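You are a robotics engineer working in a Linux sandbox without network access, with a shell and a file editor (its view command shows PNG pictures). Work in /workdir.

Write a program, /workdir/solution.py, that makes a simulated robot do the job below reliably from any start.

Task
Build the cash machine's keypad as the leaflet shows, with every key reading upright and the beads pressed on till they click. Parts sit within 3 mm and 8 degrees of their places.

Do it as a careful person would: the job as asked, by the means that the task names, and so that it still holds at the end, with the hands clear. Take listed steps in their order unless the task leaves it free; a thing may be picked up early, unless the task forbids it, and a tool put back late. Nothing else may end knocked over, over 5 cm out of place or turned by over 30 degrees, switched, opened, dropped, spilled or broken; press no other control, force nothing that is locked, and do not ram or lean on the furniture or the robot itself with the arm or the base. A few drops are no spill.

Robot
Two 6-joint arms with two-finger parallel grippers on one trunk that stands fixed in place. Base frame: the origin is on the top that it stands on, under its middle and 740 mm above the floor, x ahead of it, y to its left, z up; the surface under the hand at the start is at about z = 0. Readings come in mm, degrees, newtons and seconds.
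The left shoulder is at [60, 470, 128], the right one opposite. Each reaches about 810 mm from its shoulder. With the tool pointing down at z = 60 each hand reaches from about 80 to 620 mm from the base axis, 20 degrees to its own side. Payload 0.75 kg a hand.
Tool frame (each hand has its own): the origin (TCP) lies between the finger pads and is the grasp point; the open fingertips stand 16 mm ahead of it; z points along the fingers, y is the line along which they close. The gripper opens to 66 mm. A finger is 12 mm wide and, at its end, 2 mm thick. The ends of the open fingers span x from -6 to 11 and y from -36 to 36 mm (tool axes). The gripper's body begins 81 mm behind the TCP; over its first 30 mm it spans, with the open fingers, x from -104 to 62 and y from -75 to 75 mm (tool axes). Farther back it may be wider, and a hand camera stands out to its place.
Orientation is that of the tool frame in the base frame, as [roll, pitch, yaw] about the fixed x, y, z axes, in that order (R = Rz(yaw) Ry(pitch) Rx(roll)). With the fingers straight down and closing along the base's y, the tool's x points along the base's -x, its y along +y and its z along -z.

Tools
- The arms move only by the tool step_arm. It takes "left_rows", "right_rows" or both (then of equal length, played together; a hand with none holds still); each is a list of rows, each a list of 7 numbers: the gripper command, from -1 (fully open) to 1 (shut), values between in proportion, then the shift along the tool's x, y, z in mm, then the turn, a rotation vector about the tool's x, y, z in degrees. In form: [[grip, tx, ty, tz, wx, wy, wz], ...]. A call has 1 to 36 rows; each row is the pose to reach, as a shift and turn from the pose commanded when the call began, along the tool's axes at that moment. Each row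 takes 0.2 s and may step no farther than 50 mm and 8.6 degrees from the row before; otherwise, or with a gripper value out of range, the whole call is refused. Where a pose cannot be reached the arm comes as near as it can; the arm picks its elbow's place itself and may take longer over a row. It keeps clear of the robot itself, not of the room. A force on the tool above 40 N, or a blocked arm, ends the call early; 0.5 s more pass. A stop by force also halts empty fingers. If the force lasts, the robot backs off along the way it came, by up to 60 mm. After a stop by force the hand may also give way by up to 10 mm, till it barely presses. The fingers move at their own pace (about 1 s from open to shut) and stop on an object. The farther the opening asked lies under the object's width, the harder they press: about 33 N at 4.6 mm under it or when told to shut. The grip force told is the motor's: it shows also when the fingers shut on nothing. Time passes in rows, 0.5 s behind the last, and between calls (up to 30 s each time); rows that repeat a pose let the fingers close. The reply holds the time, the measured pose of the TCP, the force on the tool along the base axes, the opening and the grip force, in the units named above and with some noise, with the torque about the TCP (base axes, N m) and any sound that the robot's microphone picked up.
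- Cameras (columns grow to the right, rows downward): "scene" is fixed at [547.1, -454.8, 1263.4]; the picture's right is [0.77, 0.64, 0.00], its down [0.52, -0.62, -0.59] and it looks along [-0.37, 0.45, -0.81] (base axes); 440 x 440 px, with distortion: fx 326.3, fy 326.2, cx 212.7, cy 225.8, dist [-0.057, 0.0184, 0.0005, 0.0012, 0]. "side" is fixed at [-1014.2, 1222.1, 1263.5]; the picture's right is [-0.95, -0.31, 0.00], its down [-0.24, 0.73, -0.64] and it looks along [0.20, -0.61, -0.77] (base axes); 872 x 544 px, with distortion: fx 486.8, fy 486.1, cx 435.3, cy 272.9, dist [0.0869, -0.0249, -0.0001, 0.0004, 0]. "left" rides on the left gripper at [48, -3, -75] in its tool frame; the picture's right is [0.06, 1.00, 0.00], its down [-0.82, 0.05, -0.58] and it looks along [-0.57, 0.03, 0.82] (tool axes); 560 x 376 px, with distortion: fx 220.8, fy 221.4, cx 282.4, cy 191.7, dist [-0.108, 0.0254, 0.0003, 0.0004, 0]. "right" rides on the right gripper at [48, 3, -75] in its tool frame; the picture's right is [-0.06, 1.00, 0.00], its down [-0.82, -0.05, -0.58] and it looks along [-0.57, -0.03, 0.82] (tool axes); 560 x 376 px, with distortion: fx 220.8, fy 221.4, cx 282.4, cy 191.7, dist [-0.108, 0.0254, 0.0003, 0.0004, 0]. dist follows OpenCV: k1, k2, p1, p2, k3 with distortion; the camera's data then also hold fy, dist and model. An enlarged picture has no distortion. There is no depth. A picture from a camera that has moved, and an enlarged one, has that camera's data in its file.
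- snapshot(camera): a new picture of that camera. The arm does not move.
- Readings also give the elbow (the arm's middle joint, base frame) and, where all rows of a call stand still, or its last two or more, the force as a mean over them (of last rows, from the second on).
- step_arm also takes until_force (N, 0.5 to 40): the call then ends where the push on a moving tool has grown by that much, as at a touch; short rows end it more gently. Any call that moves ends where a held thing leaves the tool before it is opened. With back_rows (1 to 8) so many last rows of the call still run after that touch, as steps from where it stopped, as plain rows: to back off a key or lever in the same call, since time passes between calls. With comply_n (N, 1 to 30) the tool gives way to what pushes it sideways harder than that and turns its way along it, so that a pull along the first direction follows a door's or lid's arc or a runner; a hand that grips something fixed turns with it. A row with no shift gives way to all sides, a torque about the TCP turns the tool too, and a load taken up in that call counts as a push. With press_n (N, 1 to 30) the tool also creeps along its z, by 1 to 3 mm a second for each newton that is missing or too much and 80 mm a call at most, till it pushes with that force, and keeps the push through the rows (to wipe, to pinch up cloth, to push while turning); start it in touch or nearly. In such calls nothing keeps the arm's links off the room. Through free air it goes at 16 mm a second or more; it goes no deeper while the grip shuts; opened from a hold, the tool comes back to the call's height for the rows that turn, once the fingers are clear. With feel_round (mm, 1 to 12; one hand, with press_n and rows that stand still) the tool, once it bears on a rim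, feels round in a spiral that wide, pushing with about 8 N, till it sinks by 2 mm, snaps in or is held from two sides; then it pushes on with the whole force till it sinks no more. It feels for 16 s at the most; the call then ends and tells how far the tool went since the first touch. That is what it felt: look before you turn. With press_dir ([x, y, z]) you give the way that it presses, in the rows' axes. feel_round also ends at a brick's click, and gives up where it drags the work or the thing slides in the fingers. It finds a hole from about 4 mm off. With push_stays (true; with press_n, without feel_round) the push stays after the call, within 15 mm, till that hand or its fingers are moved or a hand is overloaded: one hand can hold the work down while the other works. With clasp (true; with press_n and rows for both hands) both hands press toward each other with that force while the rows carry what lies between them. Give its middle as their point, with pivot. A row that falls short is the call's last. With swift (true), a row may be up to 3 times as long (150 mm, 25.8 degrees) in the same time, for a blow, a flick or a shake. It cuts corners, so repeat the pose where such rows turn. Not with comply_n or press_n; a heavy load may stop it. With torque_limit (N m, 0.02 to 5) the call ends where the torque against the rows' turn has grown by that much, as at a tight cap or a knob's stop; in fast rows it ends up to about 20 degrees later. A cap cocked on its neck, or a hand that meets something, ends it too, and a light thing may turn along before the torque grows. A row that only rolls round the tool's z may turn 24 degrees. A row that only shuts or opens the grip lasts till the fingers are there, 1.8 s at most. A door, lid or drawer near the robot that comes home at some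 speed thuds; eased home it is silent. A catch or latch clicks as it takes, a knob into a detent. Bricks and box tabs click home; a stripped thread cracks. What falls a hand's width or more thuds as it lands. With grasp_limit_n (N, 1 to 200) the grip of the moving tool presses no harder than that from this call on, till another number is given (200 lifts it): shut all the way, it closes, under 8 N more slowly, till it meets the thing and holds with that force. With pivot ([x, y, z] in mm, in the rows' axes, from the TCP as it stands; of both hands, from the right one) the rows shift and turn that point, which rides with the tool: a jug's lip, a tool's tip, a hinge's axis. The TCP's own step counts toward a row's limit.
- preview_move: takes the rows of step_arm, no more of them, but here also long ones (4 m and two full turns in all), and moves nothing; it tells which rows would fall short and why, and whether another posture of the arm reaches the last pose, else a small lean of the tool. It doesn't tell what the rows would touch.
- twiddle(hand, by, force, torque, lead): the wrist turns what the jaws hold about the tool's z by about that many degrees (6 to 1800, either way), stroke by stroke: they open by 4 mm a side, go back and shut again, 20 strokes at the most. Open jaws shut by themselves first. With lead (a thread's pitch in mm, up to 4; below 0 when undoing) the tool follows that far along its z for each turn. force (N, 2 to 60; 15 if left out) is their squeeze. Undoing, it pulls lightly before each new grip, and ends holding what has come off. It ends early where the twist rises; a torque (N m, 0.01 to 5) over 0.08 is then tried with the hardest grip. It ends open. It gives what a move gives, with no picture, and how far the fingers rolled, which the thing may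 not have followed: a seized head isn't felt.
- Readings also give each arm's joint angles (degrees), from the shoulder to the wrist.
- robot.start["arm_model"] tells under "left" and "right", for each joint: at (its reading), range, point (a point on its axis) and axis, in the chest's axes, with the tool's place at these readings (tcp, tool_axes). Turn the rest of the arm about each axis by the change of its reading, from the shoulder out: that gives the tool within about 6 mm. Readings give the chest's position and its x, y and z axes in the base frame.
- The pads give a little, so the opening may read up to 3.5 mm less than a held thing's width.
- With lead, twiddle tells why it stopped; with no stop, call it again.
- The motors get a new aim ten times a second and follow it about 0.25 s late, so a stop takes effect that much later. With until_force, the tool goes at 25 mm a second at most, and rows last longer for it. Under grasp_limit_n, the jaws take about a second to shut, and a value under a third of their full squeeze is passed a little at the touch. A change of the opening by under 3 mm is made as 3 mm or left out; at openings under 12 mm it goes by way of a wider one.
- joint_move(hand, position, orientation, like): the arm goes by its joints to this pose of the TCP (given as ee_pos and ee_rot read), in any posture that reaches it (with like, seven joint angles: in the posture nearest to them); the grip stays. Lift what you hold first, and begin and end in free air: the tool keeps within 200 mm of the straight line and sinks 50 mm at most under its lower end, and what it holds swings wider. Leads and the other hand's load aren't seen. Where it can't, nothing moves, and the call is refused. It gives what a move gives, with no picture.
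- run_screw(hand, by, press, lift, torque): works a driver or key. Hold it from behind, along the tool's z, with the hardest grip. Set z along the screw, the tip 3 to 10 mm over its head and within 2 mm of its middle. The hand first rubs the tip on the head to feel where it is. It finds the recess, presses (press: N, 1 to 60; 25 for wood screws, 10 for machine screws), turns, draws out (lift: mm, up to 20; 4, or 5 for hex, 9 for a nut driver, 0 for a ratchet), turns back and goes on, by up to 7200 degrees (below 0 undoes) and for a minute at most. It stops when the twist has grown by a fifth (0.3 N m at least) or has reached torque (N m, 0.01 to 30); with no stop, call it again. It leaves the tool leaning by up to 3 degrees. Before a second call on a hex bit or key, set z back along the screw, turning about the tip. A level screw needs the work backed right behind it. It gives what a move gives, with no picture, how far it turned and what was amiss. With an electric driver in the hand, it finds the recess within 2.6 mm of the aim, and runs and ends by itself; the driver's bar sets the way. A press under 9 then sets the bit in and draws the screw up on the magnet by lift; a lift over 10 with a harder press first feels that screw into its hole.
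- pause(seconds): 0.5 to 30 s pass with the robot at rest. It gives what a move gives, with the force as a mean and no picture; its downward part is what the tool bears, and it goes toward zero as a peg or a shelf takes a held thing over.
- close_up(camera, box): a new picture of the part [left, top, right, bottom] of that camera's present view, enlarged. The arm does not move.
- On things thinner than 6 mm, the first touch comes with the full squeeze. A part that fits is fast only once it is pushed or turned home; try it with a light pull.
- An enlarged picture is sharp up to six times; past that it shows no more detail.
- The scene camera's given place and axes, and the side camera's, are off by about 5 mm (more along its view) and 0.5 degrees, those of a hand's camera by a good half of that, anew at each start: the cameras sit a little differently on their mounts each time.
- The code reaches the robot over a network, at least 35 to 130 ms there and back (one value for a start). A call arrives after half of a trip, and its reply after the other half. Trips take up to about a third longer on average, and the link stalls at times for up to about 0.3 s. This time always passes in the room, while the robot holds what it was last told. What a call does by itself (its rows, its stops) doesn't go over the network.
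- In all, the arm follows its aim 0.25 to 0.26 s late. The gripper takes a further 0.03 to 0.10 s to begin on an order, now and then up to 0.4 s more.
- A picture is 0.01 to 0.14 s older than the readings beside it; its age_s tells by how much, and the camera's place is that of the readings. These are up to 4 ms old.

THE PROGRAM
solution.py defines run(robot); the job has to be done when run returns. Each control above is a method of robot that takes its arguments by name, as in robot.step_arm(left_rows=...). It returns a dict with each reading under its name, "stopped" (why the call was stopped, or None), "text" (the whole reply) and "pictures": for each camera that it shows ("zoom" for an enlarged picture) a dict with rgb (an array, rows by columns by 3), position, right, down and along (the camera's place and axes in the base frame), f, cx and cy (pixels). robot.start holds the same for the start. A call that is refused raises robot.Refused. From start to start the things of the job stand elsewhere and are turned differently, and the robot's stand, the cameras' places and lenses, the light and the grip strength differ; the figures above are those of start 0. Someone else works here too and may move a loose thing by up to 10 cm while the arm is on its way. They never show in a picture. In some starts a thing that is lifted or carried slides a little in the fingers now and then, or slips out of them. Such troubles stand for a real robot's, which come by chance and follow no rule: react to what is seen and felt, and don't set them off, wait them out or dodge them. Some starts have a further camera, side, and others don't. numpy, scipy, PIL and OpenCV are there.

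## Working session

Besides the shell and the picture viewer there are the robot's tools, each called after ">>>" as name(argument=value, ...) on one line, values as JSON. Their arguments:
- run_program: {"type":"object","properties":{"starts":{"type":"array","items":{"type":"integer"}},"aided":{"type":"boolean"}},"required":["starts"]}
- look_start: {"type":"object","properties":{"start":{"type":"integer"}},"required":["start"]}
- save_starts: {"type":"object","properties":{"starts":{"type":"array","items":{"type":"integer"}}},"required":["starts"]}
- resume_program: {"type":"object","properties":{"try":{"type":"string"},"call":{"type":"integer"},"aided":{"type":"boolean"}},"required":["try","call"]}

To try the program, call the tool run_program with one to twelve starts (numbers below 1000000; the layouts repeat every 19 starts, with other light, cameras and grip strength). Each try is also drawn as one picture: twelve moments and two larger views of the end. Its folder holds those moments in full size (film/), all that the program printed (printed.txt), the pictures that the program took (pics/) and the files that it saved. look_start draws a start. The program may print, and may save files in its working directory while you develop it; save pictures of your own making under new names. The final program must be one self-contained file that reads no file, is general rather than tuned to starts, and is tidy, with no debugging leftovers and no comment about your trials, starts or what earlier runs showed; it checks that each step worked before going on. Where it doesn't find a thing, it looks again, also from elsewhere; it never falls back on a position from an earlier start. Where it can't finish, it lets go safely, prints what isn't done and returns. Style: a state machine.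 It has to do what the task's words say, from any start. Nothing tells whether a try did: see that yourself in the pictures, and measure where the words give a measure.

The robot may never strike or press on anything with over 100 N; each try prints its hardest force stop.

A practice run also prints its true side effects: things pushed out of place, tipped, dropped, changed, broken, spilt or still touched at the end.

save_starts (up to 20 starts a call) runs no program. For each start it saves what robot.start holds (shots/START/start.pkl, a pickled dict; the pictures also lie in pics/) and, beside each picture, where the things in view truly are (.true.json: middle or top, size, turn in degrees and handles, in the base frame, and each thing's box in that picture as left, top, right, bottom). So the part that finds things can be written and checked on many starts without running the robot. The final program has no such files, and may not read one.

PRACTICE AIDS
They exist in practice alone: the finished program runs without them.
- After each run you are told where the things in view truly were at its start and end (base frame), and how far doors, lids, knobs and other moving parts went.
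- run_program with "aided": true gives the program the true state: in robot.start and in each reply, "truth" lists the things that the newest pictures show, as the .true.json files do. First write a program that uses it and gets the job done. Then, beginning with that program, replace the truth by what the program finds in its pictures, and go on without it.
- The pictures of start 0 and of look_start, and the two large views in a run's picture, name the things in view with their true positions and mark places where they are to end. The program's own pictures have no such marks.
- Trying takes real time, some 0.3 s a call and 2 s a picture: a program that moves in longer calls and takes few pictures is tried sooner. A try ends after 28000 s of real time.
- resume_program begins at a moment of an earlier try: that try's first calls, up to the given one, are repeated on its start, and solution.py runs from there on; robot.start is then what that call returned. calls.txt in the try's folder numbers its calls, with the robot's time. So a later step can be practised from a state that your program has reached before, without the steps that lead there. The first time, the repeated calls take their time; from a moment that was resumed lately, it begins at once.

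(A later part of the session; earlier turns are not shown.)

```bash
cd /workdir; cat src/m_job.py
```

```text
# ---------------------------------------------------------------- carrying a part

class Hold:
    """A part between the fingers, and how it sits there."""

    SLIDES = [(0, 0, 0, 0, 0, 4), (0, 0, 0, 4, 0, 0), (0, 0, 0, -4, 0, 0), (0, 12, 0, 0, 0, 0), (0, -12, 0, 0, 0, 0),
              (0, 0, 0, 0, 0, 8), (0, 0, 0, 0, 0, -4)]

    def __init__(self, hands, part, stance, in_hand):
        self.hands, self.part, self.arm, self.origin = hands, part, stance.arm, stance
        self.exact = part.kind not in ("frame", "stick") and np.abs(stance.frame[2, :3]).max() > 0.99999
        squared = step_to(in_hand @ stance.grasp.tool @ pose(Z * TIP), pose(Z * TIP)) * (0, 1, 0, 1, 0, 1)
        self.in_hand = nudged(pose(Z * TIP), squared) @ pose(-Z * TIP) @ inverse(stance.grasp.tool)

    @property
    def frame(self):
        return self.arm.tool @ self.in_hand

    def tool_for(self, frame):
        return frame @ inverse(self.in_hand)

    def look(self):
        """Measures how the part sits in the fingers; returns the views, a whole and an enlarged one."""
        kind, axes = self.part.kind, np.kron(np.eye(2), self.arm.tool[:3, :3])
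        views = [self.hands.glance(self.arm, self.part.solids(self.frame)), self.arm.picture(self.frame[:3, 3], HALF[kind][0] + 22)]
        used = [view if kind == "frame" else view.masked(None) for view in views_of(kind, views)]
        fit = self._unmoved(used) if self.exact else None
        if fit is None:
            self.exact = False
            spreads = np.diag([1.0, 4, 1.0, 2.5, 0.8, 2.0])
            fit = refit(used, kind, self.frame, axes @ spreads ** 2 @ axes.T, self.SLIDES @ axes.T)
        if fit is None:
            raise Trouble("the %s does not sit in the fingers as it should" % kind)
        self.in_hand = inverse(self.arm.tool) @ fit.pose
        log('   in hand', step_to(self.in_hand @ self.origin.grasp.tool, np.eye(4)))  #dbg
        return views

    def _unmoved(self, views):
        """Fit of a small part that sits as it was taken: its tilt and its distance from the camera, which one
        picture tells badly, are kept. None if it has moved."""
        sight = unit(self.frame[:3, 3] - views[-1].eye)
        closing = self.arm.tool[:3, 1]
        prior = np.eye(6)
        prior[:3, :3] -= 0.97 * np.outer(closing, closing)
        prior[3:, 3:] -= 0.999 * np.outer(sight, sight)
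        fit = refit(views, self.part.kind, self.frame, prior, ())
        return fit if fit and fit.support > 0.75 and norm(step_to(fit.pose, self.frame)[3:]) < 1.2 else None

    def carry(self, frame):
        load = apply(self.in_hand, load_points(self.part.kind))
        self.hands.travel(self.arm, self.tool_for(frame), load, self.hands.bench.terrain(self.part))

    def set_down(self, frame):
        """Brings the part to rest in a pose."""
        self.carry(shifted(frame, 20 * Z))
        with contextlib.suppress(Trouble):
            self.look()
        self.arm.settle(self.tool_for(shifted(frame, 0.5 * Z)), 4.0, 1.0, 3)

    def lower(self):
        """Lowers the part onto whatever is under it."""
        gap = self.hands.bench.terrain(self.part).clearance(apply(self.frame, load_points(self.part.kind)), 0)
        self.arm.slide(shifted(self.arm.tool, -max(gap, 0) * Z), 6)


def views_of(kind, views):
    """Of a whole picture and an enlarged one, those that serve to fit a kind of part."""
    return views if kind in ("frame", "stick") else views[1:]


# ---------------------------------------------------------------- the job

ENTRY = {"switch": RECESS_DEPTH, "stick": RECESS_DEPTH, "frame": PEG_HEIGHT, "bead": PEG_HEIGHT - FRAME_THICKNESS,
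         "key": FRAME_THICKNESS, "confirm": FRAME_THICKNESS, "cancel": FRAME_THICKNESS}
ASIDE = [(0, 0), (0, 0), (0, 0), (0.9, 0), (-0.9, 0), (0, 0.9), (0, -0.9), (1, 1), (-1, -1), (1, -1), (-1, 1), (0, 0)]


class State(enum.Enum):
    SURVEY, CHOOSE, PICK, STAGE, SEAT, PRESS, CHECK, REVIEW, RECOVER, END = range(10)


class Job:
    """The state machine. Each state's method does one step, checks it, and names the next state."""

    def __init__(self, robot):
        self.bench = Bench()
        self.hands = Hands(robot, self.bench)
        self.scout = Scout(self.hands, self.bench)
        self.attempts = collections.Counter()
        self.failed = []
        self.losses = 0
        self.clicked = set()
        self.step = self.part = self.move = self.stance = self.hold = None

    def run(self, state=State.SURVEY):
        mishaps = (Trouble, self.hands.robot.Refused, ValueError, IndexError, cv2.error)
        while state is not State.END:
            checkpoint(self, state)  #dbg
            try:
                state = getattr(self, state.name.lower())()
            except mishaps as trouble:
                print("Trouble at %s: %s" % (self.step or "the start", trouble))
                log('TROUBLE', trouble if isinstance(trouble, Trouble) else __import__('traceback').format_exc())  #dbg
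                state = State.RECOVER if self.allowed("recovery", 30) else State.END
        for action in ([self.hold.lower, self.let_go] if self.hold else []) + [self.hands.rest]:
            with contextlib.suppress(*mishaps):
                action()
        print("Not done: " + ", ".join(self.undone()) if self.undone() else "The keypad is built.")
        log('UNDONE', self.undone())  #dbg

    @property
    def arm(self):
        return self.move.pick.arm

    def allowed(self, what, limit):
        self.attempts[what] += 1
        return self.attempts[what] <= limit

    def unseated(self):
        seated = {part.name for part in self.bench.parts if part.seated}
        return [name for name in ORDER if name not in seated]

    def undone(self):
        silent = [name for name in ORDER if kind_of(name) == "bead" and name not in self.clicked | set(self.unseated())]
        return self.unseated() + [name + " (no click was heard)" for name in silent]

    def survey(self):
        """Charts the bench and finds the parts that are not known."""
        if not self.allowed(("survey", self.step), 5):
            return State.END
        self.stance = None
        if not self.scout.survey():
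            return State.SURVEY
        self.scout.inspect_leads()
        if self.losses or self.attempts["survey", self.step] > 2:
            self.scout.inspect_keypad()
        return State.CHOOSE

    def choose(self):
        """Plans the next move of the first part in the leaflet that is not seated."""
        self.stance = None
        if not self.unseated():
            return State.REVIEW
        self.step = self.unseated()[0]
        if self.scout.missing() and self.allowed(("search", self.losses), 1):
            return State.SURVEY
        if not self.allowed(self.step, 20):
            return State.END
        kind, seat = kind_of(self.step), self.bench.base @ seat_of(self.step)
        loose = [part for part in self.bench.parts if part.kind == kind and not part.seated]
        parts = [part for part in loose if part.name == self.step or kind == "bead"]
        if not parts:
            parts, seat = [part for part in loose if part.name is None], None
        for caution in (1.0, 0.7, 0.45, 0.2, 0.0):
            moves = [(move, part) for part in parts
                     if (move := Planner(self.hands.arms, self.bench, part, self.failed, caution).move(seat))]
            if moves:
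                self.move, self.part = min(moves, key=lambda option: option[0].cost)
                log(' move', self.step, self.arm.side, 'final' if self.move.final else self.move.put.frame[:3, 3], 'cost', self.move.cost, 'lean', self.move.pick.grasp.lean, angle(self.move.pick.tool[:3, 2], -Z), 'gaps', self.move.pick.gap, self.move.put.gap, 'caution', caution)  #dbg
                return State.PICK
        log('NO MOVE', self.step, [part.place for part in parts])  #dbg
        for part in parts:
            self.bench.parts.remove(part)
        return State.SURVEY

    def lose(self, part, place):
        self.losses += 1
        self.scout.relocate(part, place)
        return State.CHOOSE

    def pick(self):
        """Looks at the part once more, takes it and lifts it."""
        arm, part = self.arm, self.part
        stance = self.stance = self.move.pick
        arm.set_opening(stance.opening)
        self.hands.travel(arm, stance.tool @ pose(-Z * STANDOFF))
        views = [self.hands.glance(arm), arm.picture(part.place, HALF[part.kind][0] + 22)]
        fit = refit(views_of(part.kind, views), part.kind, stance.frame, (3, 3, 5, 4, 4, 1.5))
        if fit is None or part.kind != "frame" and colour_match(views[1], part.kind, fit.pose) < 0.5:
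            return self.lose(part, part.place)
        frame = fit.pose
        if part.kind in PEN_INSET and frame[2, 2] > 0.8:
            score, name, upright = read_face(views[1], frame, part.kind)
            log('   read', name, score)  #dbg
            if score > 0.75 and (name != part.name or norm(step_to(upright, frame)) > 1):
                self.bench.parts.remove(part)
                self.scout.add(Part(part.kind, upright, name))
                return State.CHOOSE
        if part.kind != "bead":
            frame = at_rest(views[1:], part.kind, frame, self.bench.levels(part.place))
        change = step_to(frame, stance.frame)
        part.pose = stance.frame = frame
        if norm(change[3:]) > 5 or norm(change[:3]) > 8:
            return State.CHOOSE
        arm.settle(stance.tool @ pose(-Z * 16), 1.5, 3, 2, 10)
        arm.settle(stance.tool, 1.0, 1.0, 3)
        log('   at grasp', step_to(arm.tool, stance.tool))  #dbg
        if norm(step_to(arm.tool, stance.tool)[3:]) > 4:
            raise Trouble("something is in the fingers' way")
        in_hand = inverse(arm.tool) @ frame
        arm.set_opening(0)
        log('   shut', arm.opening, stance.grasp.width)  #dbg
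        if not -4 < arm.opening - stance.grasp.width < 2:
            arm.set_opening(stance.opening)
            raise Trouble("the fingers did not close on the %s" % part.kind)
        self.hold = Hold(self.hands, part, stance, in_hand)
        if part.kind == "frame":
            self.bench.suspect(part.solids()[0])
        arm.slide(shifted(arm.tool, 22 * Z), 8)
        self.hold.look()
        self.stance = self.move.put
        return State.SEAT if self.move.final else State.STAGE

    def let_go(self, stance=None):
        """Opens the fingers as far as a stance has room for, and draws them back."""
        hold, self.hold = self.hold, None
        hold.part.pose = hold.frame
        hold.arm.set_opening((stance or hold.origin).opening)
        self.hands.withdraw()

    def stage(self):
        """Leaves the part on a free spot of the mat, from where another grasp or the other hand can go on."""
        part, frame = self.part, self.move.put.frame
        self.hold.set_down(frame)
        log('   staged', step_to(self.hold.frame, frame))  #dbg
        if self.hold.frame[2, 3] > frame[2, 3] + 7:
            self.bench.suspect(apply(frame, CORNERS * (HALF[part.kind] + 15)))
            raise Trouble("the spot for the %s is not free" % part.kind)
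        self.let_go(self.move.put)
        if frame[2, 2] > 0.8:
            part.pose = flat(*part.place[:2], MAT_TOP + HALF[part.kind][2], yaw_of(part.pose))
        if part.kind == "key" and part.name is None:
            self.scout.relocate(part, part.place)
        return State.CHOOSE

    def find_seat(self, views, name, screens):
        """A seat's pose as the views show it, from the edges of the frame or the base that the screens do not hide."""
        if name == "frame":
            return self.bench.base @ seat_of(name)
        fit = self.bench.fit_plate(views, screens, (0.1, 0.1, 0.4, 1.5, 1.5, 0.5), (2.5, 1.5, 0.8, 0.5))
        plate = fit.pose if fit else self.bench.top_plate()[0]
        if name in RECESSES:
            return plate @ seat_of(name)
        if views[0].registered:
            self.bench.part("frame").pose = flat(*plate[:2, 3], BASE_TOP + HALF["frame"][2], yaw_of(plate))
        return (self.bench.base if kind_of(name) == "bead" else plate @ inverse(seat_of("frame"))) @ seat_of(name)

    def line_up(self, offset):
        """Brings the held part to an offset from its seat; returns the seat's pose."""
        hold = self.hold
        for _ in range(3):
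            views = hold.look()
            seat = self.find_seat(views, self.step, self.part.solids(hold.frame))
            goal = hold.tool_for(shifted(seat, offset))
            miss = step_to(goal, self.arm.tool)
            log('   miss', miss)  #dbg
            if self.arm.room(goal) < -1:
                raise Trouble("the arm cannot hold the %s level over its seat" % self.part.kind)
            ok = self.arm.settle(goal, 0.45 if self.part.kind in ("switch", "stick", "frame") else 0.6, 2.5, 6)
            log('   settled', ok, step_to(goal, self.arm.tool))  #dbg
            if norm(miss[:3]) < 1.5 and norm(miss[3:5]) < 3:
                break
        return seat

    def seat(self):
        """Lowers the part into its seat; where it stays on the rim, it is lifted and tried a little aside."""
        arm, hold, kind = self.arm, self.hold, self.part.kind
        hover, push = Z * (ENTRY[kind] + 4), Z * (2.5 if kind in ("switch", "stick", "bead") else -0.3)
        hold.carry(shifted(self.bench.base @ seat_of(self.step), hover + 5 * Z))
        arm.clicked, stops = False, []
        for aside in ASIDE:
            seat = self.line_up(hover + (*aside, 0))
            arm.slide(hold.tool_for(shifted(seat, (*aside, 0) - push)), 4, True)
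            log('   down', step_to(seat, hold.frame), arm.force)  #dbg
            stops.append(hold.frame[2, 3] - seat[2, 3])
            if stops[-1] < 0.45 * ENTRY[kind] or kind in RECESSES and stops[-1] < min(max(stops) - 2.1, 2.5):
                break
            arm.slide(hold.tool_for(shifted(seat, hover)), 4)
        else:
            raise Trouble("the %s does not go into its seat" % kind)
        if kind == "bead":
            return State.PRESS
        self.let_go(self.move.put)
        return State.CHECK

    def press(self):
        """Pushes a bead home while it is held, or with the fingertips if it has been left without a click."""
        arm, held = self.arm, self.hold is not None
        if not held:
            axes = self.move.put.tool[:3, :3]
            lowest = np.array([np.clip(-40 * axes[2, 0], -4.5, 4.5), 0, TIP])
            tool = pose(apply(self.bench.base @ seat_of(self.step), Z * (HALF["bead"][2] + 2)) - axes @ lowest, axes)
            self.hands.travel(arm, shifted(tool, 25 * Z))
            arm.set_opening(2 * BORE)
            self.hands.glance(arm)
            arm.settle(shifted(tool, 4 * Z), 0.7, 2.5)
            arm.slide(tool, 4, True)
        arm.push(26 if held else 32)
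        if arm.clicked:
            self.clicked.add(self.step)
        if held:
            self.let_go(self.move.put)
        else:
            self.hands.withdraw()
            arm.set_opening(self.move.put.opening)
        return State.CHECK

    def measure(self, part, name):
        """Whether a part lies in a seat, and its pose (None if it is not seen there). It is looked at from where
        the hand is and, if that leaves doubt, from two more sides."""
        arm, kind, seat = self.hands.busy, part.kind, self.bench.base @ seat_of(name)
        radius, lenient, seen = HALF[kind][0] + 22, self.attempts["misfit", name] > 1, []
        for look in range(3):
            if look:
                toward = turn(Z * 120) @ unit((seen[-1].eye - seat[:3, 3]) * (1, 1, 0)) + 1.7 * Z
                views = self.hands.look_at(seat[:3, 3], radius, toward)
            else:
                views = [self.hands.glance(arm), arm.picture(seat[:3, 3], radius)]
            correction = seat @ inverse(self.find_seat(views, name, part.solids(seat)))
            for view in views_of(kind, views):
                view.camera = correction @ view.camera
                seen.append(view)
            fit = refit(seen, kind, seat, (4, 4, 3, 2, 2, 2.5), sunk=0.0 if kind in ("frame", "bead") else ENTRY[kind] + 5)
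            if fit:
                error = step_to(fit.pose, seat)
                log('CHECK', name, look, error)  #dbg
                height = 1.3 if kind in RECESSES and not lenient else 2.6
                if norm(error[:3]) < (7 if lenient or kind == "bead" else 4.5) and norm(error[3:5]) < 2.4 and error[5] < height:
                    return True, fit.pose
        return False, fit and fit.pose

    def check(self):
        """Makes sure that the part which was just left lies in its seat."""
        part, seat = self.part, self.bench.base @ seat_of(self.step)
        sits, frame = self.measure(part, self.step)
        if not sits and self.step not in self.clicked:
            self.attempts["misfit", self.step] += 1
            if frame is None:
                return self.lose(part, seat[:3, 3])
            part.pose = frame
            return State.CHOOSE
        if part.kind == "bead" and self.step not in self.clicked and self.allowed(("press", self.step), 2):
            return State.PRESS
        part.pose = flat(*frame[:2, 3], seat[2, 3], yaw_of(frame)) if part.kind == "frame" else seat
        part.name, part.seated = self.step, True
        return State.CHOOSE

    def review(self):
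        """Looks at every key once more; one that has been disturbed is seated anew."""
        if not self.allowed("review", 3):
            return State.END
        for name in reversed(KEY_SEATS):
            part = self.bench.part(name)
            if norm((self.hands.busy.tool[:3, 3] - part.place)[:2]) > 45:
                self.hands.look_at(part.place, 35)
            sits, frame = self.measure(part, name)
            if not sits:
                part.seated = False
                if frame is None:
                    return self.lose(part, part.place)
                part.pose = frame
                return State.CHOOSE
        return State.END

    def recover(self):
        """Frees the hand after a step went wrong: a part that is still held goes back, one that fell is looked for."""
        hold, stance, self.stance = self.hold, self.stance, None
        if hold:
            hold.arm.set_opening(0)
            log('   recover', hold.arm.opening, hold.frame[:3, 3])  #dbg
            if hold.arm.opening < 8:
                place, self.hold = hold.frame[:3, 3], None
                self.hands.withdraw()
                return self.lose(hold.part, place)
            if self.allowed(hold, 1):
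                hold.set_down(hold.origin.frame)
            elif self.allowed(hold, 3):
                hold.lower()
            self.let_go()
        elif self.hands.busy:
            self.hands.withdraw()
        self.failed += [stance] if stance else []
        return State.SURVEY if self.bench.base is None else State.CHOOSE


def run(robot):
    Job(robot).run()
```

```bash
cd /workdir; cat src/d_arm.py src/j_hands.py
```

```text
# ---------------------------------------------------------------- the hand's shape (tool frame)

TIP = 16.0
TIP_OFFSET = 2.5
FULL_OPENING = 66.0


def finger_section(back):
    """Least and greatest x, inner face and outer face of a finger, so far behind its tip."""
    return -min(5 + 0.36 * back, 30), 5 + 0.2 * back, 0.1 * back, 1.7 + 0.45 * back


def box_points(low, high, spacing):
    """Points on the faces of a box."""
    ticks = [np.linspace(a, b, int((b - a) / spacing) + 2) for a, b in zip(low, high)]
    points = np.stack(np.meshgrid(*ticks), -1).reshape(-1, 3)
    return points[((points == low) | (points == high)).any(1)]


def finger_points(opening, backs):
    points = []
    for back in backs:
        low, high, inner, outer = finger_section(back)
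        points += [(x, sign * (opening / 2 + y), TIP - back) for x in np.linspace(low, high, 5)
                   for y in (inner, (inner + outer) / 2, outer) for sign in (-1, 1)]
    return np.array(points)


HAND_BODY = np.concatenate([
    box_points((-28, -80, -105), (28, 80, -72), 18), box_points((28, -24, -100), (62, 24, -62), 18),
    box_points((-108, -24, -135), (-55, 24, -90), 18), box_points((-35, -40, -230), (35, 40, -105), 40)])


def finger_mask(view, mount, opening, margin=1.5):
    """Pixels of a hand camera that its own fingers hide."""
    height, width = view.shape
    pixels = np.stack(np.meshgrid(np.arange(1.5, width, 4), np.arange(1.5, height, 4)), -1)
    rays = (view.rays(pixels) @ mount[:3, :3].T).astype(np.float32)
    slopes = rays[..., :2] / np.maximum(rays[..., 2:], 0.02)
    mask = np.zeros(pixels.shape[:2], bool)
    for back in np.r_[-margin, 0:20:1.0, 20:88:2.0]:
        low, high, inner, outer = finger_section(max(back, 0))
        x, y = np.moveaxis(mount[:2, 3] + slopes * (TIP - back - mount[2, 3]), -1, 0)
        across = np.abs(y) - opening / 2
        outer += 3 * max(back - 44, 0)
        mask |= (x > low - margin) & (x < high + margin) & (across > inner - margin) & (across < outer + margin)
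    return cv2.resize(mask.astype(np.uint8), (width, height), interpolation=cv2.INTER_NEAREST) > 0


# ---------------------------------------------------------------- arms

class Calibration:
    """Kalman filter for how far a tool truly is from its reading; smooth in the arm's posture."""

    SPREAD = np.array([3.0] * 6 + [6.0] * 3 + [3.0] * 3 + [4.0] * 3 + [0.4] * 3 + [0.2] * 2 + [2.0] * 2 + [0.7] * 4)
    LOCAL = np.array([0.08, 0.08, 0.08, 0.5, 0.5, 0.5])

    def __init__(self, side):
        self.side = side
        self.state = np.zeros(len(self.SPREAD) + 6)
        self.covariance = np.diag(np.r_[self.SPREAD, self.LOCAL] ** 2)
        self.last = np.zeros(6)

    def _terms(self, reading):
        """Effect of each error source on the tool, the posture, and how much of the last local error holds."""
        q = joints_for(self.side, reading)[0]
        joints, tool = links(self.side, q)
        place, axes = tool[:3, 3], tool[:3, :3]
        shoulder, elbow, wrist = joints[1][1], joints[2][1], joints[3][1]
        spin_axes = np.array([axis for axis, _ in joints] + list(axes.T) + [X, Y])
        pivots = np.array([point for _, point in joints] + [place] * 3 + [shoulder] * 2)
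        spins = np.c_[spin_axes, np.radians(np.cross(spin_axes, place - pivots))]
        ways = np.concatenate([np.eye(3), axes.T, turn(Z * q[0]).T, unit(np.array([elbow - shoulder, wrist - elbow]))])
        slides = np.c_[np.zeros_like(ways), ways]
        load = (np.cross(0.6 * place + 0.4 * wrist - pivots[1:5], -Z) * spin_axes[1:5]).sum(1) / 300
        kept = math.exp(-norm((q - self.last) * [1, 1, 1, 1, 1, 0.4]) / 40)
        return np.concatenate([spins[:6], slides[:9], spins[6:], slides[9:], spins[1:5] * load[:, None]]).T, q, kept

    def error(self, reading):
        terms, _, kept = self._terms(reading)
        return terms @ self.state[:-6] + kept * self.state[-6:]

    def true(self, reading):
        return nudged(reading, self.error(reading))

    def reading_for(self, tool, rounds=3):
        reading = tool
        for _ in range(rounds):
            reading = nudged(tool, -self.error(reading))
        return reading

    def doubt(self, reading):
        """Covariance of true(reading)."""
        terms, _, kept = self._terms(reading)
        design = np.c_[terms, kept * np.eye(6)]
        return design @ self.covariance @ design.T + np.diag(self.LOCAL ** 2 * (1 - kept ** 2))

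    def loosen(self):
        self.covariance += np.diag(np.r_[0.3 * self.SPREAD, self.LOCAL] ** 2)

    def learn(self, reading, tool, covariance):
        terms, self.last, kept = self._terms(reading)
        fade = np.r_[np.ones(len(self.SPREAD)), np.full(6, kept)]
        self.state *= fade
        self.covariance *= np.outer(fade, fade)
        self.covariance[-6:, -6:] += np.diag(self.LOCAL ** 2 * (1 - kept ** 2) + (0.2 * self.LOCAL) ** 2)
        design = np.c_[terms, np.eye(6)]
        gain = self.covariance @ design.T @ np.linalg.inv(design @ self.covariance @ design.T + covariance)
        self.state += gain @ (step_to(tool, reading) - design @ self.state)
        self.covariance -= gain @ design @ self.covariance
        self.covariance = (self.covariance + self.covariance.T) / 2


def moved_covariance(covariance, offset):
    """Covariance of a pose step, taken about a point so far from the one it was given for."""
    change = np.eye(6)
    change[3:, :3] = np.radians(np.cross(np.eye(3), offset)).T
    return change @ covariance @ change.T


class Trouble(Exception):
    """A step did not work out."""


class Arm:
    """One arm with its gripper and camera. Poses are true ones unless they are called readings."""

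    def __init__(self, robot, side):
        self.robot, self.side = robot, side
        self.sign = 1 if side == "left" else -1
        self.calibration = Calibration(side)
        self.clicked = False
        self.note(robot.pause(seconds=1))
        self.aim = self.q.copy()
        self.grip = -1.0
        picture = robot.snapshot(camera=side)["pictures"][side]
        self.mount = shifted(inverse(self.reading) @ camera_pose(picture), -TIP_OFFSET * X)
        self.mounted = False
        self.lens = View(picture, np.eye(4))

    def note(self, reply):
        axes = Rotation.from_euler("xyz", reply[self.side + "_ee_rot"], degrees=True).as_matrix()
        self.reading = pose(reply[self.side + "_ee_pos"], axes)
        self.q = joints_for(self.side, self.reading)[0]
        self.opening = reply[self.side + "_gripper_width"]
        self.force = np.array(reply[self.side + "_ft_force"])
        self.text = reply["text"]
        self.clicked |= bool(re.search(r"heard:.*(snap|click)", self.text))
        self.given_mount = None

    @property
    def tool(self):
        return self.calibration.true(self.reading)

    def joints(self, tool, rounds=3):
        return joints_for(self.side, self.calibration.reading_for(tool, rounds))

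    def room(self, tool):
        return room(self.side, *self.joints(tool))

    def rows(self, aims):
        origin = inverse(tool_at(self.side, self.aim))
        steps = [origin @ tool_at(self.side, q) for q in aims]
        return {self.side + "_rows": [[float(v) for v in (self.grip, *step[:3, 3], *turn_of(step))] for step in steps]}

    def clears_foot(self, tools):
        """Whether the robot lets the hand take these poses; it is asked if they lie near the arm's foot."""
        if foot_room(self.side, np.array(tools)).min() > 25:
            return True
        path = [self.joints(tool)[0] for tool in tools]
        lead_in = list(np.linspace(self.aim, path[0], 5)[1:-1])
        text = self.robot.preview_move(**self.rows(lead_in + path))["text"]
        return all(int(row) <= len(lead_in) for row in re.findall(r"\d+", text.split("(")[0]))

    def send(self, aims):
        """Plays joint aims as rows. Returns whether they were cut short."""
        for first in range(0, len(aims), 20):
            chunk = aims[first:first + 20]
            reply = self.robot.step_arm(**self.rows(chunk))
            self.note(reply)
            self.aim = chunk[-1].copy()
            if reply["stopped"] or "out of reach" in self.text:
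                self.aim = self.q.copy()
                return True
        return False

    def with_lead(self, path):
        """Aims that run ahead of a joint path by the play that friction gives each joint."""
        play = np.array([0.13, 0.0, 0.3, 0.12, 0.2, 0.13])
        side, previous, aims = np.zeros(6), self.q, []
        for q in path:
            play[1] = 0.55 + 0.01 * max(q[1], 0)
            side = np.clip(side + (q - previous) / [0.05, 0.06, 0.07, 0.12, 0.12, 0.2], -1, 1)
            aims.append(q + play * side)
            previous = q
        return aims

    def paced(self, path, speed):
        """A joint path from the present posture, resampled into rows that start and end gently."""
        path = np.array([self.q, *path])
        tools = [tool_at(self.side, q) for q in path]
        steps = np.array([step_to(b, a) for a, b in zip(tools, tools[1:])])
        rows = np.maximum(np.linalg.norm(steps[:, 3:], axis=1) / speed, np.linalg.norm(steps[:, :3], axis=1) / 5.8)
        marks = np.r_[0, np.cumsum(rows + 1e-6)]
        pace = np.ones(int(marks[-1]) + 2)
        pace[[0, -1]] = 0.5
        ticks = np.cumsum(pace) / pace.sum() * marks[-1]
        return list(np.array([np.interp(ticks, marks, column) for column in path.T]).T)

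    def follow(self, path, speed, touching=False):
        """Runs a joint path and ends with every joint slack in its play. What is left of the way in free air
        tells how far the commanded pose has drifted."""
        aims = self.with_lead(self.paced(path, speed))
        if self.send(self.bridged(aims + [aims[-1], path[-1]])):
            raise Trouble("a move of the %s arm was cut short" % self.side)
        log('   err', self.side, int(touching), len(aims), 10 * (self.q - self.aim), step_to(self.reading, tool_at(self.side, self.aim))[3:])  #dbg
        if not touching:
            self.aim += 0.35 * (self.q - self.aim)

    def bridged(self, aims):
        """The aims, led in from the present one if that lies far off, as after a push."""
        gap = step_to(tool_at(self.side, aims[0]), tool_at(self.side, self.aim))
        count = int(max(norm(gap[3:]) / 40, norm(gap[:3]) / 7)) + 1
        return [self.aim + (aims[0] - self.aim) * k / count for k in range(1, count)] + aims

    def line(self, goal):
        """Joint path of a straight move."""
        start, end = self.reading, self.calibration.reading_for(goal)
        step = step_to(end, start)
        count = int(max(norm(step[3:]) / 10, norm(step[:3]) / 5)) + 1
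        return [joints_for(self.side, nudged(start, step * k / count))[0] for k in range(1, count + 1)]

    def slide(self, goal, speed=10.0, touching=False):
        self.follow(self.line(goal), speed, touching)

    def settle(self, goal, sideways=0.6, height=1.2, tries=4, speed=6.0):
        """Repeats short moves until the fingertips are at the goal; returns whether they are."""
        for attempt in range(tries + 1):
            miss = step_to(goal @ pose(Z * TIP), self.tool @ pose(Z * TIP))
            if norm(miss[3:5]) < sideways and abs(miss[5]) < height and norm(miss[:3]) < 0.8:
                return True
            if attempt < tries:
                self.slide(goal, speed)
        return False

    def push(self, limit):
        """Leans straight down, harder step by step, until a click is heard or the force is at its limit; then eases off."""
        joints, tool = links(self.side, self.q)
        levers = np.array([np.cross(axis, apply(tool, Z * TIP) - point) @ -Z for axis, point in joints])
        start = self.aim
        for force in range(8, 60, 4):
            if self.clicked or self.send([start + force * levers / JOINT_STIFFNESS] * 3) or self.force[2] > limit:
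                break
        log('   pushed', force, self.force, self.clicked, step_to(self.reading, tool))  #dbg
        self.send(list(np.linspace(self.aim, self.q, 4)[1:]))

    def set_opening(self, opening):
        self.grip = float(np.clip(1 - 2 * opening / FULL_OPENING, -1, 1))
        self.send([self.aim, self.aim])

    def open(self):
        if self.grip > -1:
            self.set_opening(FULL_OPENING)

    def picture(self, around=None, radius=0.0):
        """A picture of the hand's camera; enlarged to a ball of that radius if a point is given."""
        if around is None:
            picture = self.robot.snapshot(camera=self.side)["pictures"][self.side]
        else:
            self.lens.camera = self.tool @ self.mount
            height, width = self.lens.shape
            half = float(np.clip(radius * self.lens.scale(around), height / 12, height / 2 - 1))
            half = np.array([half * width / height, half])
            middle = np.clip(self.lens.project(around), half, np.array([width, height]) - half)
            box = [int(round(value)) for value in (*(middle - half), *(middle + half))]
            picture = self.robot.close_up(camera=self.side, box=box)["pictures"]["zoom"]
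        if self.given_mount is None:
            self.given_mount = inverse(self.reading) @ camera_pose(picture)
        self.reading = camera_pose(picture) @ inverse(self.given_mount)
        self.q = joints_for(self.side, self.reading)[0]
        view = View(picture, self.tool @ self.mount)
        view.hidden = finger_mask(view, self.mount, self.opening)
        return view


# ---------------------------------------------------------------- moving and looking

class Hands:
    """Both arms at the bench. One works while the other waits aside."""

    SURVEY = [(140, 330, -12), (245, 330, 0), (335, 330, 0), (400, 330, 12),
              (400, 110, 12), (335, 110, 0), (245, 110, 0), (150, 120, -12)]

    def __init__(self, robot, bench):
        self.robot, self.bench = robot, bench
        self.arms = [Arm(robot, side) for side in ("left", "right")]
        self.busy = None

    def travel(self, arm, goal, load=np.zeros((0, 3)), terrain=None):
        if self.busy is not arm:
            self.rest()
        self.busy = arm
        floor = UNKNOWN_FLOOR if self.bench.base is None else TRAVEL_FLOOR
        legs = route(arm, goal, terrain or self.bench.terrain(), load, floor)
        if legs is None:
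            raise Trouble("no free way for the %s arm" % arm.side)
        for leg in legs:
            arm.follow(leg, 24.0 if len(load) else 36.0)

    def park(self, arm):
        self.busy = arm
        self.travel(arm, pose((270, arm.sign * 410, 210), DOWN))
        self.busy = None

    def rest(self):
        if self.busy:
            self.park(self.busy)

    def withdraw(self):
        """Draws the working hand back along its fingers, as far as it can go."""
        for distance in (STANDOFF, STANDOFF / 2):
            goal = self.busy.tool @ pose(-Z * distance)
            if self.busy.room(goal) > 0:
                self.busy.slide(goal, 8)
                return

    def glance(self, arm, screens=()):
        """A whole picture, which also tells where the hand truly is. The screens are what the hand holds."""
        view = arm.picture()
        before = arm.tool  #dbg
        view.registered = self.bench.register(arm, arm.reading, view, grid_pose(view))
        if view.registered and self.bench.unexplained.any():
            self.bench.carve(view)
        if not view.registered:
            self.bench.register_by_plate(arm, view, screens)
        log('   glance', arm.side, view.registered, step_to(arm.tool, before), arm.q.round())  #dbg
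        return view

    def survey(self, spin):
        """Pictures of the whole bench from above, the hands turned by spin; the first ones also calibrate the cameras."""
        shots = []
        for arm in sorted(self.arms, key=lambda arm: arm is not self.busy):
            self.park(arm)
            arm.open()
        for arm in self.arms:
            mine = []
            for x, y, lean in self.SURVEY:
                with contextlib.suppress(Trouble):
                    self.travel(arm, pose((x, arm.sign * y, 230), turn(Y * -lean) @ turn(Z * spin * arm.sign) @ DOWN))
                view = arm.picture()
                mine.append((arm, arm.reading, view))
            arm.mounted = arm.mounted or fit_mount(arm, [view for _, _, view in mine])
            shots += mine
        for arm, reading, view in shots:
            view.camera = arm.calibration.true(reading) @ arm.mount
        views = [view for _, _, view in shots]
        grids = [grid_pose(view) for view in views]
        if self.bench.lines is None:
            self.bench.anchor(views, grids)
        for shot, grid in zip(shots, grids):
            shot[2].registered = self.bench.register(*shot, grid)
        for arm, reading, view in shots:
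            if not view.registered:
                view.camera = arm.calibration.true(reading) @ arm.mount
        return views

    def look_at(self, point, radius, toward=None):
        """Goes where a camera sees the point well; returns a whole picture and an enlarged one."""
        terrain = self.bench.terrain()
        for arm, tool in itertools.islice(viewpoints(self.arms, point, terrain, toward, self.busy), 4):
            try:
                self.travel(arm, tool, terrain=terrain)
            except Trouble:
                continue
            arm.open()
            return self.glance(arm), arm.picture(point, radius)
        raise Trouble("no way to look at a spot")
```

```bash
cd /workdir; cat src/l_scout.py; for s in 3 5 14 13; do echo "--- $s"; grep -E "SOUND|pushed|== PRESS|CHECK bead|down" runs/019_start$s/log.txt | awk '/PRESS|pushed|SOUND|CHECK bead/' | cut -c1-170; done
```

```text
# ---------------------------------------------------------------- learning what lies where

KIT = {"key": 9, "cancel": 1, "confirm": 1, "switch": 1, "stick": 1, "bead": 3, "frame": 1}
CONVINCING = 0.42


class Scout:
    """Keeps the bench's list of parts true to what the cameras show."""

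    def __init__(self, hands, bench):
        self.hands, self.bench = hands, bench
        self.rounds = 0

    def missing(self):
        return [kind for kind, count in KIT.items() if sum(part.kind == kind for part in self.bench.parts) < count]

    def survey(self):
        """Charts the bench anew; returns whether the mat and the base are known."""
        views = self.hands.survey((0, 45, -45)[self.rounds % 3])
        self.rounds += 1
        self.bench.map_plates([view for view in views if view.registered] or views)
        if self.bench.base is None:
            return False
        self.bench.map_loose_things(views)
        return True

    def inspect_leads(self):
        """Looks closely at each unexplained patch until no part is missing."""
        visited = []
        while set(self.missing()) - {"frame"}:
            leads = [spot for spot, _ in self.bench.leads() if all(norm(spot - other) > 22 for other in visited)]
            if not leads:
                return
            busy = self.hands.busy
            here = busy.tool[:2, 3] if busy else np.zeros(2)
            spot = min(leads, key=lambda spot: norm(spot - here) + 300 * bool(busy and busy.sign * spot[1] < -20))
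            visited.append(spot)
            self.identify(np.r_[spot, self.bench.ground(spot) + 10], True)

    def inspect_keypad(self):
        """Looks all over the base for parts that have fallen on it."""
        for x, y in ((35, -60), (-35, -60), (-35, 0), (35, 0), (35, 60), (-35, 60)):
            if set(self.missing()) - {"frame"}:
                self.identify(apply(self.bench.base, (x, y, 12)))

    def relocate(self, part, place):
        """Forgets where a part was, and looks for it near a place."""
        self.bench.parts = [other for other in self.bench.parts if other is not part]
        if part.kind != "frame":
            self.identify(np.r_[place[:2], self.bench.levels(place)[0] + 10])

    def add(self, part):
        """Enters a part that was seen, in place of what was known of it; returns False for a seated one."""
        for other in self.bench.parts:
            if other.seated and (other.kind == part.kind and norm(other.place - part.place) < 8 or other.name == part.name):
                return False
        self.bench.parts = [other for other in self.bench.parts if other.seated or not (
            part.name and other.name == part.name or other.kind == part.kind and norm(other.place - part.place) < 14)]
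        self.bench.parts.append(part)
        self.bench.explain(part)
        log('  found', part.kind, part.name, part.place, 'yaw', yaw_of(part.pose), 'tilt', angle(part.pose[:3, 2], Z))  #dbg
        return True

    def identify(self, point, charted=False):
        """Looks at a spot from up to three sides and enters the part that lies there; returns whether there is one."""
        log(' identify', point)  #dbg
        wides, closes, toward, levels = [], [], None, self.bench.levels(point)
        for _ in range(3):
            try:
                wide, close = self.hands.look_at(point, 45, toward)
            except Trouble:
                return False
            wides.append(wide)
            closes.append(close)
            keys = keys_in(close, point, 38)
            for key in keys:
                key.pose = at_rest([close], key.kind, key.pose, levels)
            if any([self.add(key) and norm((key.place - point)[:2]) < HALF[key.kind][0] + 8 for key in keys]):
                return True
            show(close)  #dbg
            if charted and all(norm(spot - point[:2]) > 18 for spot, _ in self.bench.leads()):
                return False
            if len(closes) > 1 and (part := self._by_shape(wides, closes, point, levels)):
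                self.add(part)
                return True
            toward = unit(turn(Z * 120 * len(closes)) @ unit((closes[0].eye - point) * (1, 1, 0)) + 1.2 * Z)
        return False

    def _by_shape(self, wides, closes, point, levels):
        options = []
        for kind, pair in itertools.product(set(self.missing()) - {"frame"}, itertools.combinations(range(len(closes)), 2)):
            views = [(wides if kind == "stick" else closes)[index] for index in pair]
            merit, fit = fit_shape(kind, views, point, 45 if kind == "stick" else 20, levels)
            if merit > CONVINCING and all(norm(fit.pose[:3, 3] - part.place) > 15 for part in self.bench.parts):
                options.append((merit, kind, fit.pose, views))
        log('   shapes', [(kind, round(merit, 2)) for merit, kind, _, _ in options])  #dbg
        if not options:
            return None
        _, kind, frame, views = max(options, key=lambda option: option[0])
        show(views[-1], kind, frame)  #dbg
        part = Part(kind, at_rest(views, kind, frame, levels), None if kind in ("key", "bead") else kind)
        if kind in PEN_INSET:
            self._find_face(part, closes)
        return part

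    def _find_face(self, part, views):
        """Turns the pose of a key whose face was not read so that its face is at the right end."""
        ends = [part.pose, part.pose @ pose(axes=turn(X * 180))]

        def facing(view, end):
            return float(unit(view.eye - part.place) @ end[:3, 2])

        for end in ends:
            if abs(end[2, 2]) < 0.7 and max(facing(view, end) for view in views) < 0.55:
                with contextlib.suppress(Trouble):
                    views = views + [self.hands.look_at(part.place, 35, unit(end[:3, 2] + 0.9 * Z))[1]]
            for view in views:
                if facing(view, end) > 0.35 and (fit := refit([view], part.kind, end, (3, 3, 4, 2, 2, 2))):
                    score, name, frame = read_face(view, fit.pose, part.kind)
                    log('   face', name, score, facing(view, end))  #dbg
                    if score > 0.62:
                        part.pose, part.name = pose(part.place, frame[:3, :3]), name
                        return
        part.pose = min(ends, key=lambda end: max(facing(view, end) for view in views))
--- 3
== PRESS bead 1 call 300 t 442 cpu 54
   SOUND ['heard: snap']
   pushed 24 [-4.8 -7.2 14.3] True [-0.1 0.0 -0.0 -0.3 -0.7 -0.8]
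== CHECK bead 1 call 307 t 452 cpu 54
CHECK bead 1 0 [-1.2 0.5 -3.1 0.3 -0.7 -0.0]
== PRESS bead 2 call 327 t 487 cpu 60
   SOUND ['heard: snap']
   pushed 20 [4.1 5.3 16.6] True [-0.0 0.0 0.1 -0.1 -0.7 -1.3]
== CHECK bead 2 call 333 t 496 cpu 60
CHECK bead 2 0 [0.2 -0.5 -1.1 0.3 -0.7 -0.1]
== PRESS bead 3 call 382 t 571 cpu 65
   pushed 36 [-2.9 -2.7 27.0] False [0.2 0.1 -0.3 -0.4 0.0 -3.5]
== CHECK bead 3 call 393 t 586 cpu 66
CHECK bead 3 0 [-3.2 -1.3 0.6 0.4 -0.6 -1.5]
== PRESS bead 3 call 395 t 586 cpu 66
   pushed 48 [-4.0 -3.8 34.2] False [-0.1 0.5 -0.1 -0.6 -1.1 -1.9]
== CHECK bead 3 call 415 t 614 cpu 66
CHECK bead 3 0 [-4.9 -2.2 0.2 0.2 0.2 0.6]
== PRESS bead 3 call 417 t 614 cpu 67
   pushed 48 [0.1 -1.3 34.4] False [-0.1 0.2 -0.2 -0.2 -0.8 -2.1]
== CHECK bead 3 call 437 t 641 cpu 67
CHECK bead 3 0 [-5.0 -2.1 -0.6 -0.0 -0.3 0.6]
--- 5
== PRESS bead 1 call 406 t 605 cpu 81
   pushed 32 [-3.5 -7.3 31.4] False [0.1 0.3 0.1 -0.2 -0.1 -1.8]
== CHECK bead 1 call 416 t 618 cpu 81
CHECK bead 1 0 [-1.5 -0.4 -2.3 0.2 -1.8 2.2]
== PRESS bead 1 call 418 t 618 cpu 81
   SOUND ['heard: snap']
   pushed 24 [1.5 4.0 16.5] True [-0.4 0.4 -0.0 -0.8 -0.9 -4.3]
== CHECK bead 1 call 430 t 635 cpu 82
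CHECK bead 1 0 [1.1 0.3 -0.6 0.2 0.2 -1.1]
== PRESS bead 2 call 457 t 677 cpu 86
   SOUND ['heard: snap']
   pushed 24 [0.6 3.0 19.2] True [0.0 -0.0 -0.0 -0.1 -0.6 -2.3]
== CHECK bead 2 call 464 t 686 cpu 86
CHECK bead 2 0 [-1.6 -2.3 2.6 0.6 -0.8 0.2]
== PRESS bead 3 call 513 t 768 cpu 92
   pushed 40 [2.7 3.8 27.2] False [-0.6 0.5 -0.5 -0.9 -1.8 -7.6]
== CHECK bead 3 call 525 t 783 cpu 92
CHECK bead 3 0 [-4.3 1.1 0.9 -0.0 -1.0 -0.5]
== PRESS bead 3 call 527 t 783 cpu 93
   pushed 44 [1.3 2.6 35.5] False [-0.1 0.5 0.1 -0.7 -1.6 -3.3]
== CHECK bead 3 call 546 t 808 cpu 93
CHECK bead 3 0 [-4.9 0.9 0.7 0.0 -0.9 -0.3]
== PRESS bead 3 call 548 t 808 cpu 93
   pushed 44 [0.4 0.3 34.4] False [-0.2 0.2 -0.3 -0.7 -0.9 -1.9]
== CHECK bead 3 call 566 t 832 cpu 94
CHECK bead 3 0 [-4.9 1.0 0.8 -0.0 -0.9 -0.1]
--- 14
== PRESS bead 1 call 266 t 409 cpu 51
   SOUND ['heard: snap']
   pushed 20 [6.0 5.6 19.2] True [0.1 -0.0 -0.1 -0.3 -0.3 -1.9]
== CHECK bead 1 call 272 t 418 cpu 51
CHECK bead 1 0 [0.8 -0.9 -1.3 0.1 -0.6 -0.3]
== PRESS bead 2 call 296 t 455 cpu 56
   SOUND ['heard: snap']
   pushed 32 [-1.7 3.7 19.7] True [0.5 0.4 0.1 -0.4 1.4 -5.1]
   SOUND ['heard: pop']
== CHECK bead 2 call 305 t 468 cpu 56
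CHECK bead 2 0 [1.9 0.6 0.3 0.2 -0.8 1.2]
== PRESS bead 3 call 351 t 547 cpu 62
   pushed 44 [4.4 3.7 30.3] False [-0.6 0.7 -0.2 -0.7 -1.5 -7.3]
== CHECK bead 3 call 364 t 564 cpu 62
CHECK bead 3 0 [-4.7 0.5 -1.3 -1.2 -1.1 -0.7]
== PRESS bead 3 call 366 t 564 cpu 63
   pushed 48 [-2.9 -1.5 33.5] False [-0.2 0.2 0.0 -0.9 -1.4 -3.0]
== CHECK bead 3 call 388 t 594 cpu 63
CHECK bead 3 0 [-4.8 0.5 -1.6 -1.4 -1.4 -0.6]
== PRESS bead 3 call 390 t 594 cpu 63
   pushed 44 [3.0 1.7 33.7] False [-0.1 0.0 -0.0 -0.2 -0.7 -0.8]
== CHECK bead 3 call 410 t 621 cpu 64
CHECK bead 3 0 [-4.6 0.6 -1.6 -1.3 -1.4 -0.5]
--- 13
== PRESS bead 1 call 267 t 367 cpu 48
   SOUND ['heard: snap']
   pushed 20 [2.7 2.6 18.0] True [-0.0 -0.2 -0.0 0.0 -0.1 -1.8]
== CHECK bead 1 call 273 t 375 cpu 48
CHECK bead 1 0 [1.3 -0.6 1.3 0.5 -0.5 0.3]
== PRESS bead 2 call 304 t 419 cpu 54
   SOUND ['heard: snap']
   pushed 24 [-4.6 -10.0 15.9] True [-0.2 0.0 -0.2 -0.5 0.2 -1.7]
== CHECK bead 2 call 311 t 428 cpu 54
CHECK bead 2 0 [-0.1 0.8 0.1 0.2 -0.9 -0.2]
== PRESS bead 3 call 359 t 490 cpu 60
   pushed 36 [-3.3 -2.2 28.5] False [-0.2 0.1 0.6 0.1 -0.1 -3.3]
== CHECK bead 3 call 370 t 504 cpu 60
CHECK bead 3 0 [-4.8 1.0 -1.9 0.7 -0.3 -0.4]
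== PRESS bead 3 call 372 t 504 cpu 61
   pushed 44 [5.5 5.4 34.8] False [-0.5 0.1 0.1 0.0 -0.9 -2.7]
== CHECK bead 3 call 392 t 530 cpu 61
CHECK bead 3 0 [-4.5 0.6 -0.0 0.6 -0.2 -0.6]
== PRESS bead 3 call 394 t 530 cpu 61
   pushed 44 [-1.3 0.1 32.2] False [-0.2 0.3 0.1 0.0 -0.0 -3.8]
== CHECK bead 3 call 413 t 554 cpu 62
CHECK bead 3 0 [-4.6 0.8 0.4 0.2 -0.6 -0.6]
```

```bash
cd /workdir; for s in 2 6 8 3; do echo "--- $s"; awk '/== CHOOSE bead 3/,/== CHOOSE 1 /' runs/019_start$s/log.txt | grep -vE "err|glance|refit|plate|settled|miss" | cut -c1-170 | head -32; done
```

```text
--- 2
== CHOOSE bead 3 call 487 t 758 cpu 87
 move 1 left final cost 0.00 lean 0.00 0.00 gaps 7 7 caution 1.00
== PICK 1 call 487 t 758 cpu 88
   TEXT ['head pan, tilt: [-5.0, 60.8]']
   TEXT ['head pan, tilt: [-5.0, 60.8]']
   TEXT ['head pan, tilt: [-5.0, 60.8]']
   TEXT ['head pan, tilt: [-5.0, 60.8]']
      pic 98 call 493
   read 1 0.97
   TEXT ['head pan, tilt: [-5.0, 60.8]']
   TEXT ['head pan, tilt: [-5.0, 60.8]']
   TEXT ['head pan, tilt: [-5.0, 60.8]']
   at grasp [0.0 0.1 -0.0 -0.5 -0.2 0.4]
   TEXT ['head pan, tilt: [-5.0, 60.8]']
   shut 25.00 26.00
   TEXT ['head pan, tilt: [-5.0, 60.8]']
      pic 99 call 500
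   in hand [0.6 -0.1 -0.0 -0.3 0.1 0.5]
== SEAT 1 call 500 t 781 cpu 89
   TEXT ['head pan, tilt: [-5.0, 60.8]']
   TEXT ['head pan, tilt: [-5.0, 60.8]']
   TEXT ['head pan, tilt: [-5.0, 60.8]']
   TEXT ['head pan, tilt: [-5.0, 60.8]']
      pic 100 call 506
   in hand [0.5 -0.0 -0.0 -0.2 0.1 0.5]
      pic 101 call 506
   TEXT ['head pan, tilt: [-5.0, 60.8]']
   TEXT ['head pan, tilt: [-5.0, 60.8]']
   TEXT ['head pan, tilt: [-5.0, 60.8]']
   TEXT ['head pan, tilt: [-5.0, 60.8]']
   down [-0.1 -0.0 0.1 -0.2 1.1 0.2] [8.0 -12.6 4.8]
   TEXT ['head pan, tilt: [-5.0, 60.8]']
--- 6
== CHOOSE bead 3 call 388 t 563 cpu 64
 move 1 left final cost 0.00 lean 0.00 0.00 gaps 7 7 caution 1.00
== PICK 1 call 391 t 563 cpu 65
      pic 77 call 397
   read 1 0.98
   at grasp [-0.2 0.0 0.0 -0.1 -0.9 0.2]
   shut 24.80 26.00
      pic 78 call 404
   in hand [0.8 0.0 -0.4 1.3 0.1 0.4]
== SEAT 1 call 404 t 584 cpu 65
      pic 79 call 408
      pic 80 call 409
   in hand [0.1 0.0 -0.5 1.3 0.0 0.4]
      pic 81 call 409
   down [-0.0 -0.1 0.1 0.6 -0.5 -1.7] [-5.2 8.3 -3.3]
== CHECK 1 call 418 t 606 cpu 66
      pic 82 call 420
      pic 83 call 420
CHECK 1 0 [0.7 0.9 -0.6 -0.4 0.6 0.7]
== CHOOSE 1 call 420 t 606 cpu 66
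--- 8
== CHOOSE bead 3 call 385 t 591 cpu 67
 move 1 left final cost 15.60 lean 10.00 10.89 gaps 7 7 caution 1.00
== PICK 1 call 385 t 591 cpu 68
      pic 87 call 392
   read 7 0.59
== CHOOSE 1 call 392 t 605 cpu 69
--- 3
== CHOOSE bead 3 call 360 t 538 cpu 63
 move bead 3 right final cost 2.00 lean 0.00 0.00 gaps 7 5 caution 1.00
== PICK bead 3 call 360 t 538 cpu 64
      pic 77 call 364
   at grasp [-0.0 -0.1 -0.0 0.5 0.1 -0.2]
   shut 15.70 17
      pic 78 call 371
      pic 79 call 372
   in hand [0.5 2.2 -0.0 0.9 0.1 -2.0]
== SEAT bead 3 call 372 t 554 cpu 65
      pic 80 call 377
   in hand [0.6 1.8 -0.3 1.2 0.1 -2.4]
      pic 81 call 377
   down [-0.1 0.3 -0.1 -1.1 -0.8 -1.4] [1.9 2.4 5.8]
== PRESS bead 3 call 382 t 571 cpu 65
   pushed 36 [-2.9 -2.7 27.0] False [0.2 0.1 -0.3 -0.4 0.0 -3.5]
== CHECK bead 3 call 393 t 586 cpu 66
      pic 82 call 395
      pic 83 call 395
CHECK bead 3 0 [-3.2 -1.3 0.6 0.4 -0.6 -1.5]
== PRESS bead 3 call 395 t 586 cpu 66
   pushed 48 [-4.0 -3.8 34.2] False [-0.1 0.5 -0.1 -0.6 -1.1 -1.9]
== CHECK bead 3 call 415 t 614 cpu 66
      pic 84 call 417
      pic 85 call 417
CHECK bead 3 0 [-4.9 -2.2 0.2 0.2 0.2 0.6]
== PRESS bead 3 call 417 t 614 cpu 67
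   pushed 48 [0.1 -1.3 34.4] False [-0.1 0.2 -0.2 -0.2 -0.8 -2.1]
== CHECK bead 3 call 437 t 641 cpu 67
      pic 86 call 439
      pic 87 call 439
CHECK bead 3 0 [-5.0 -2.1 -0.6 -0.0 -0.3 0.6]
```

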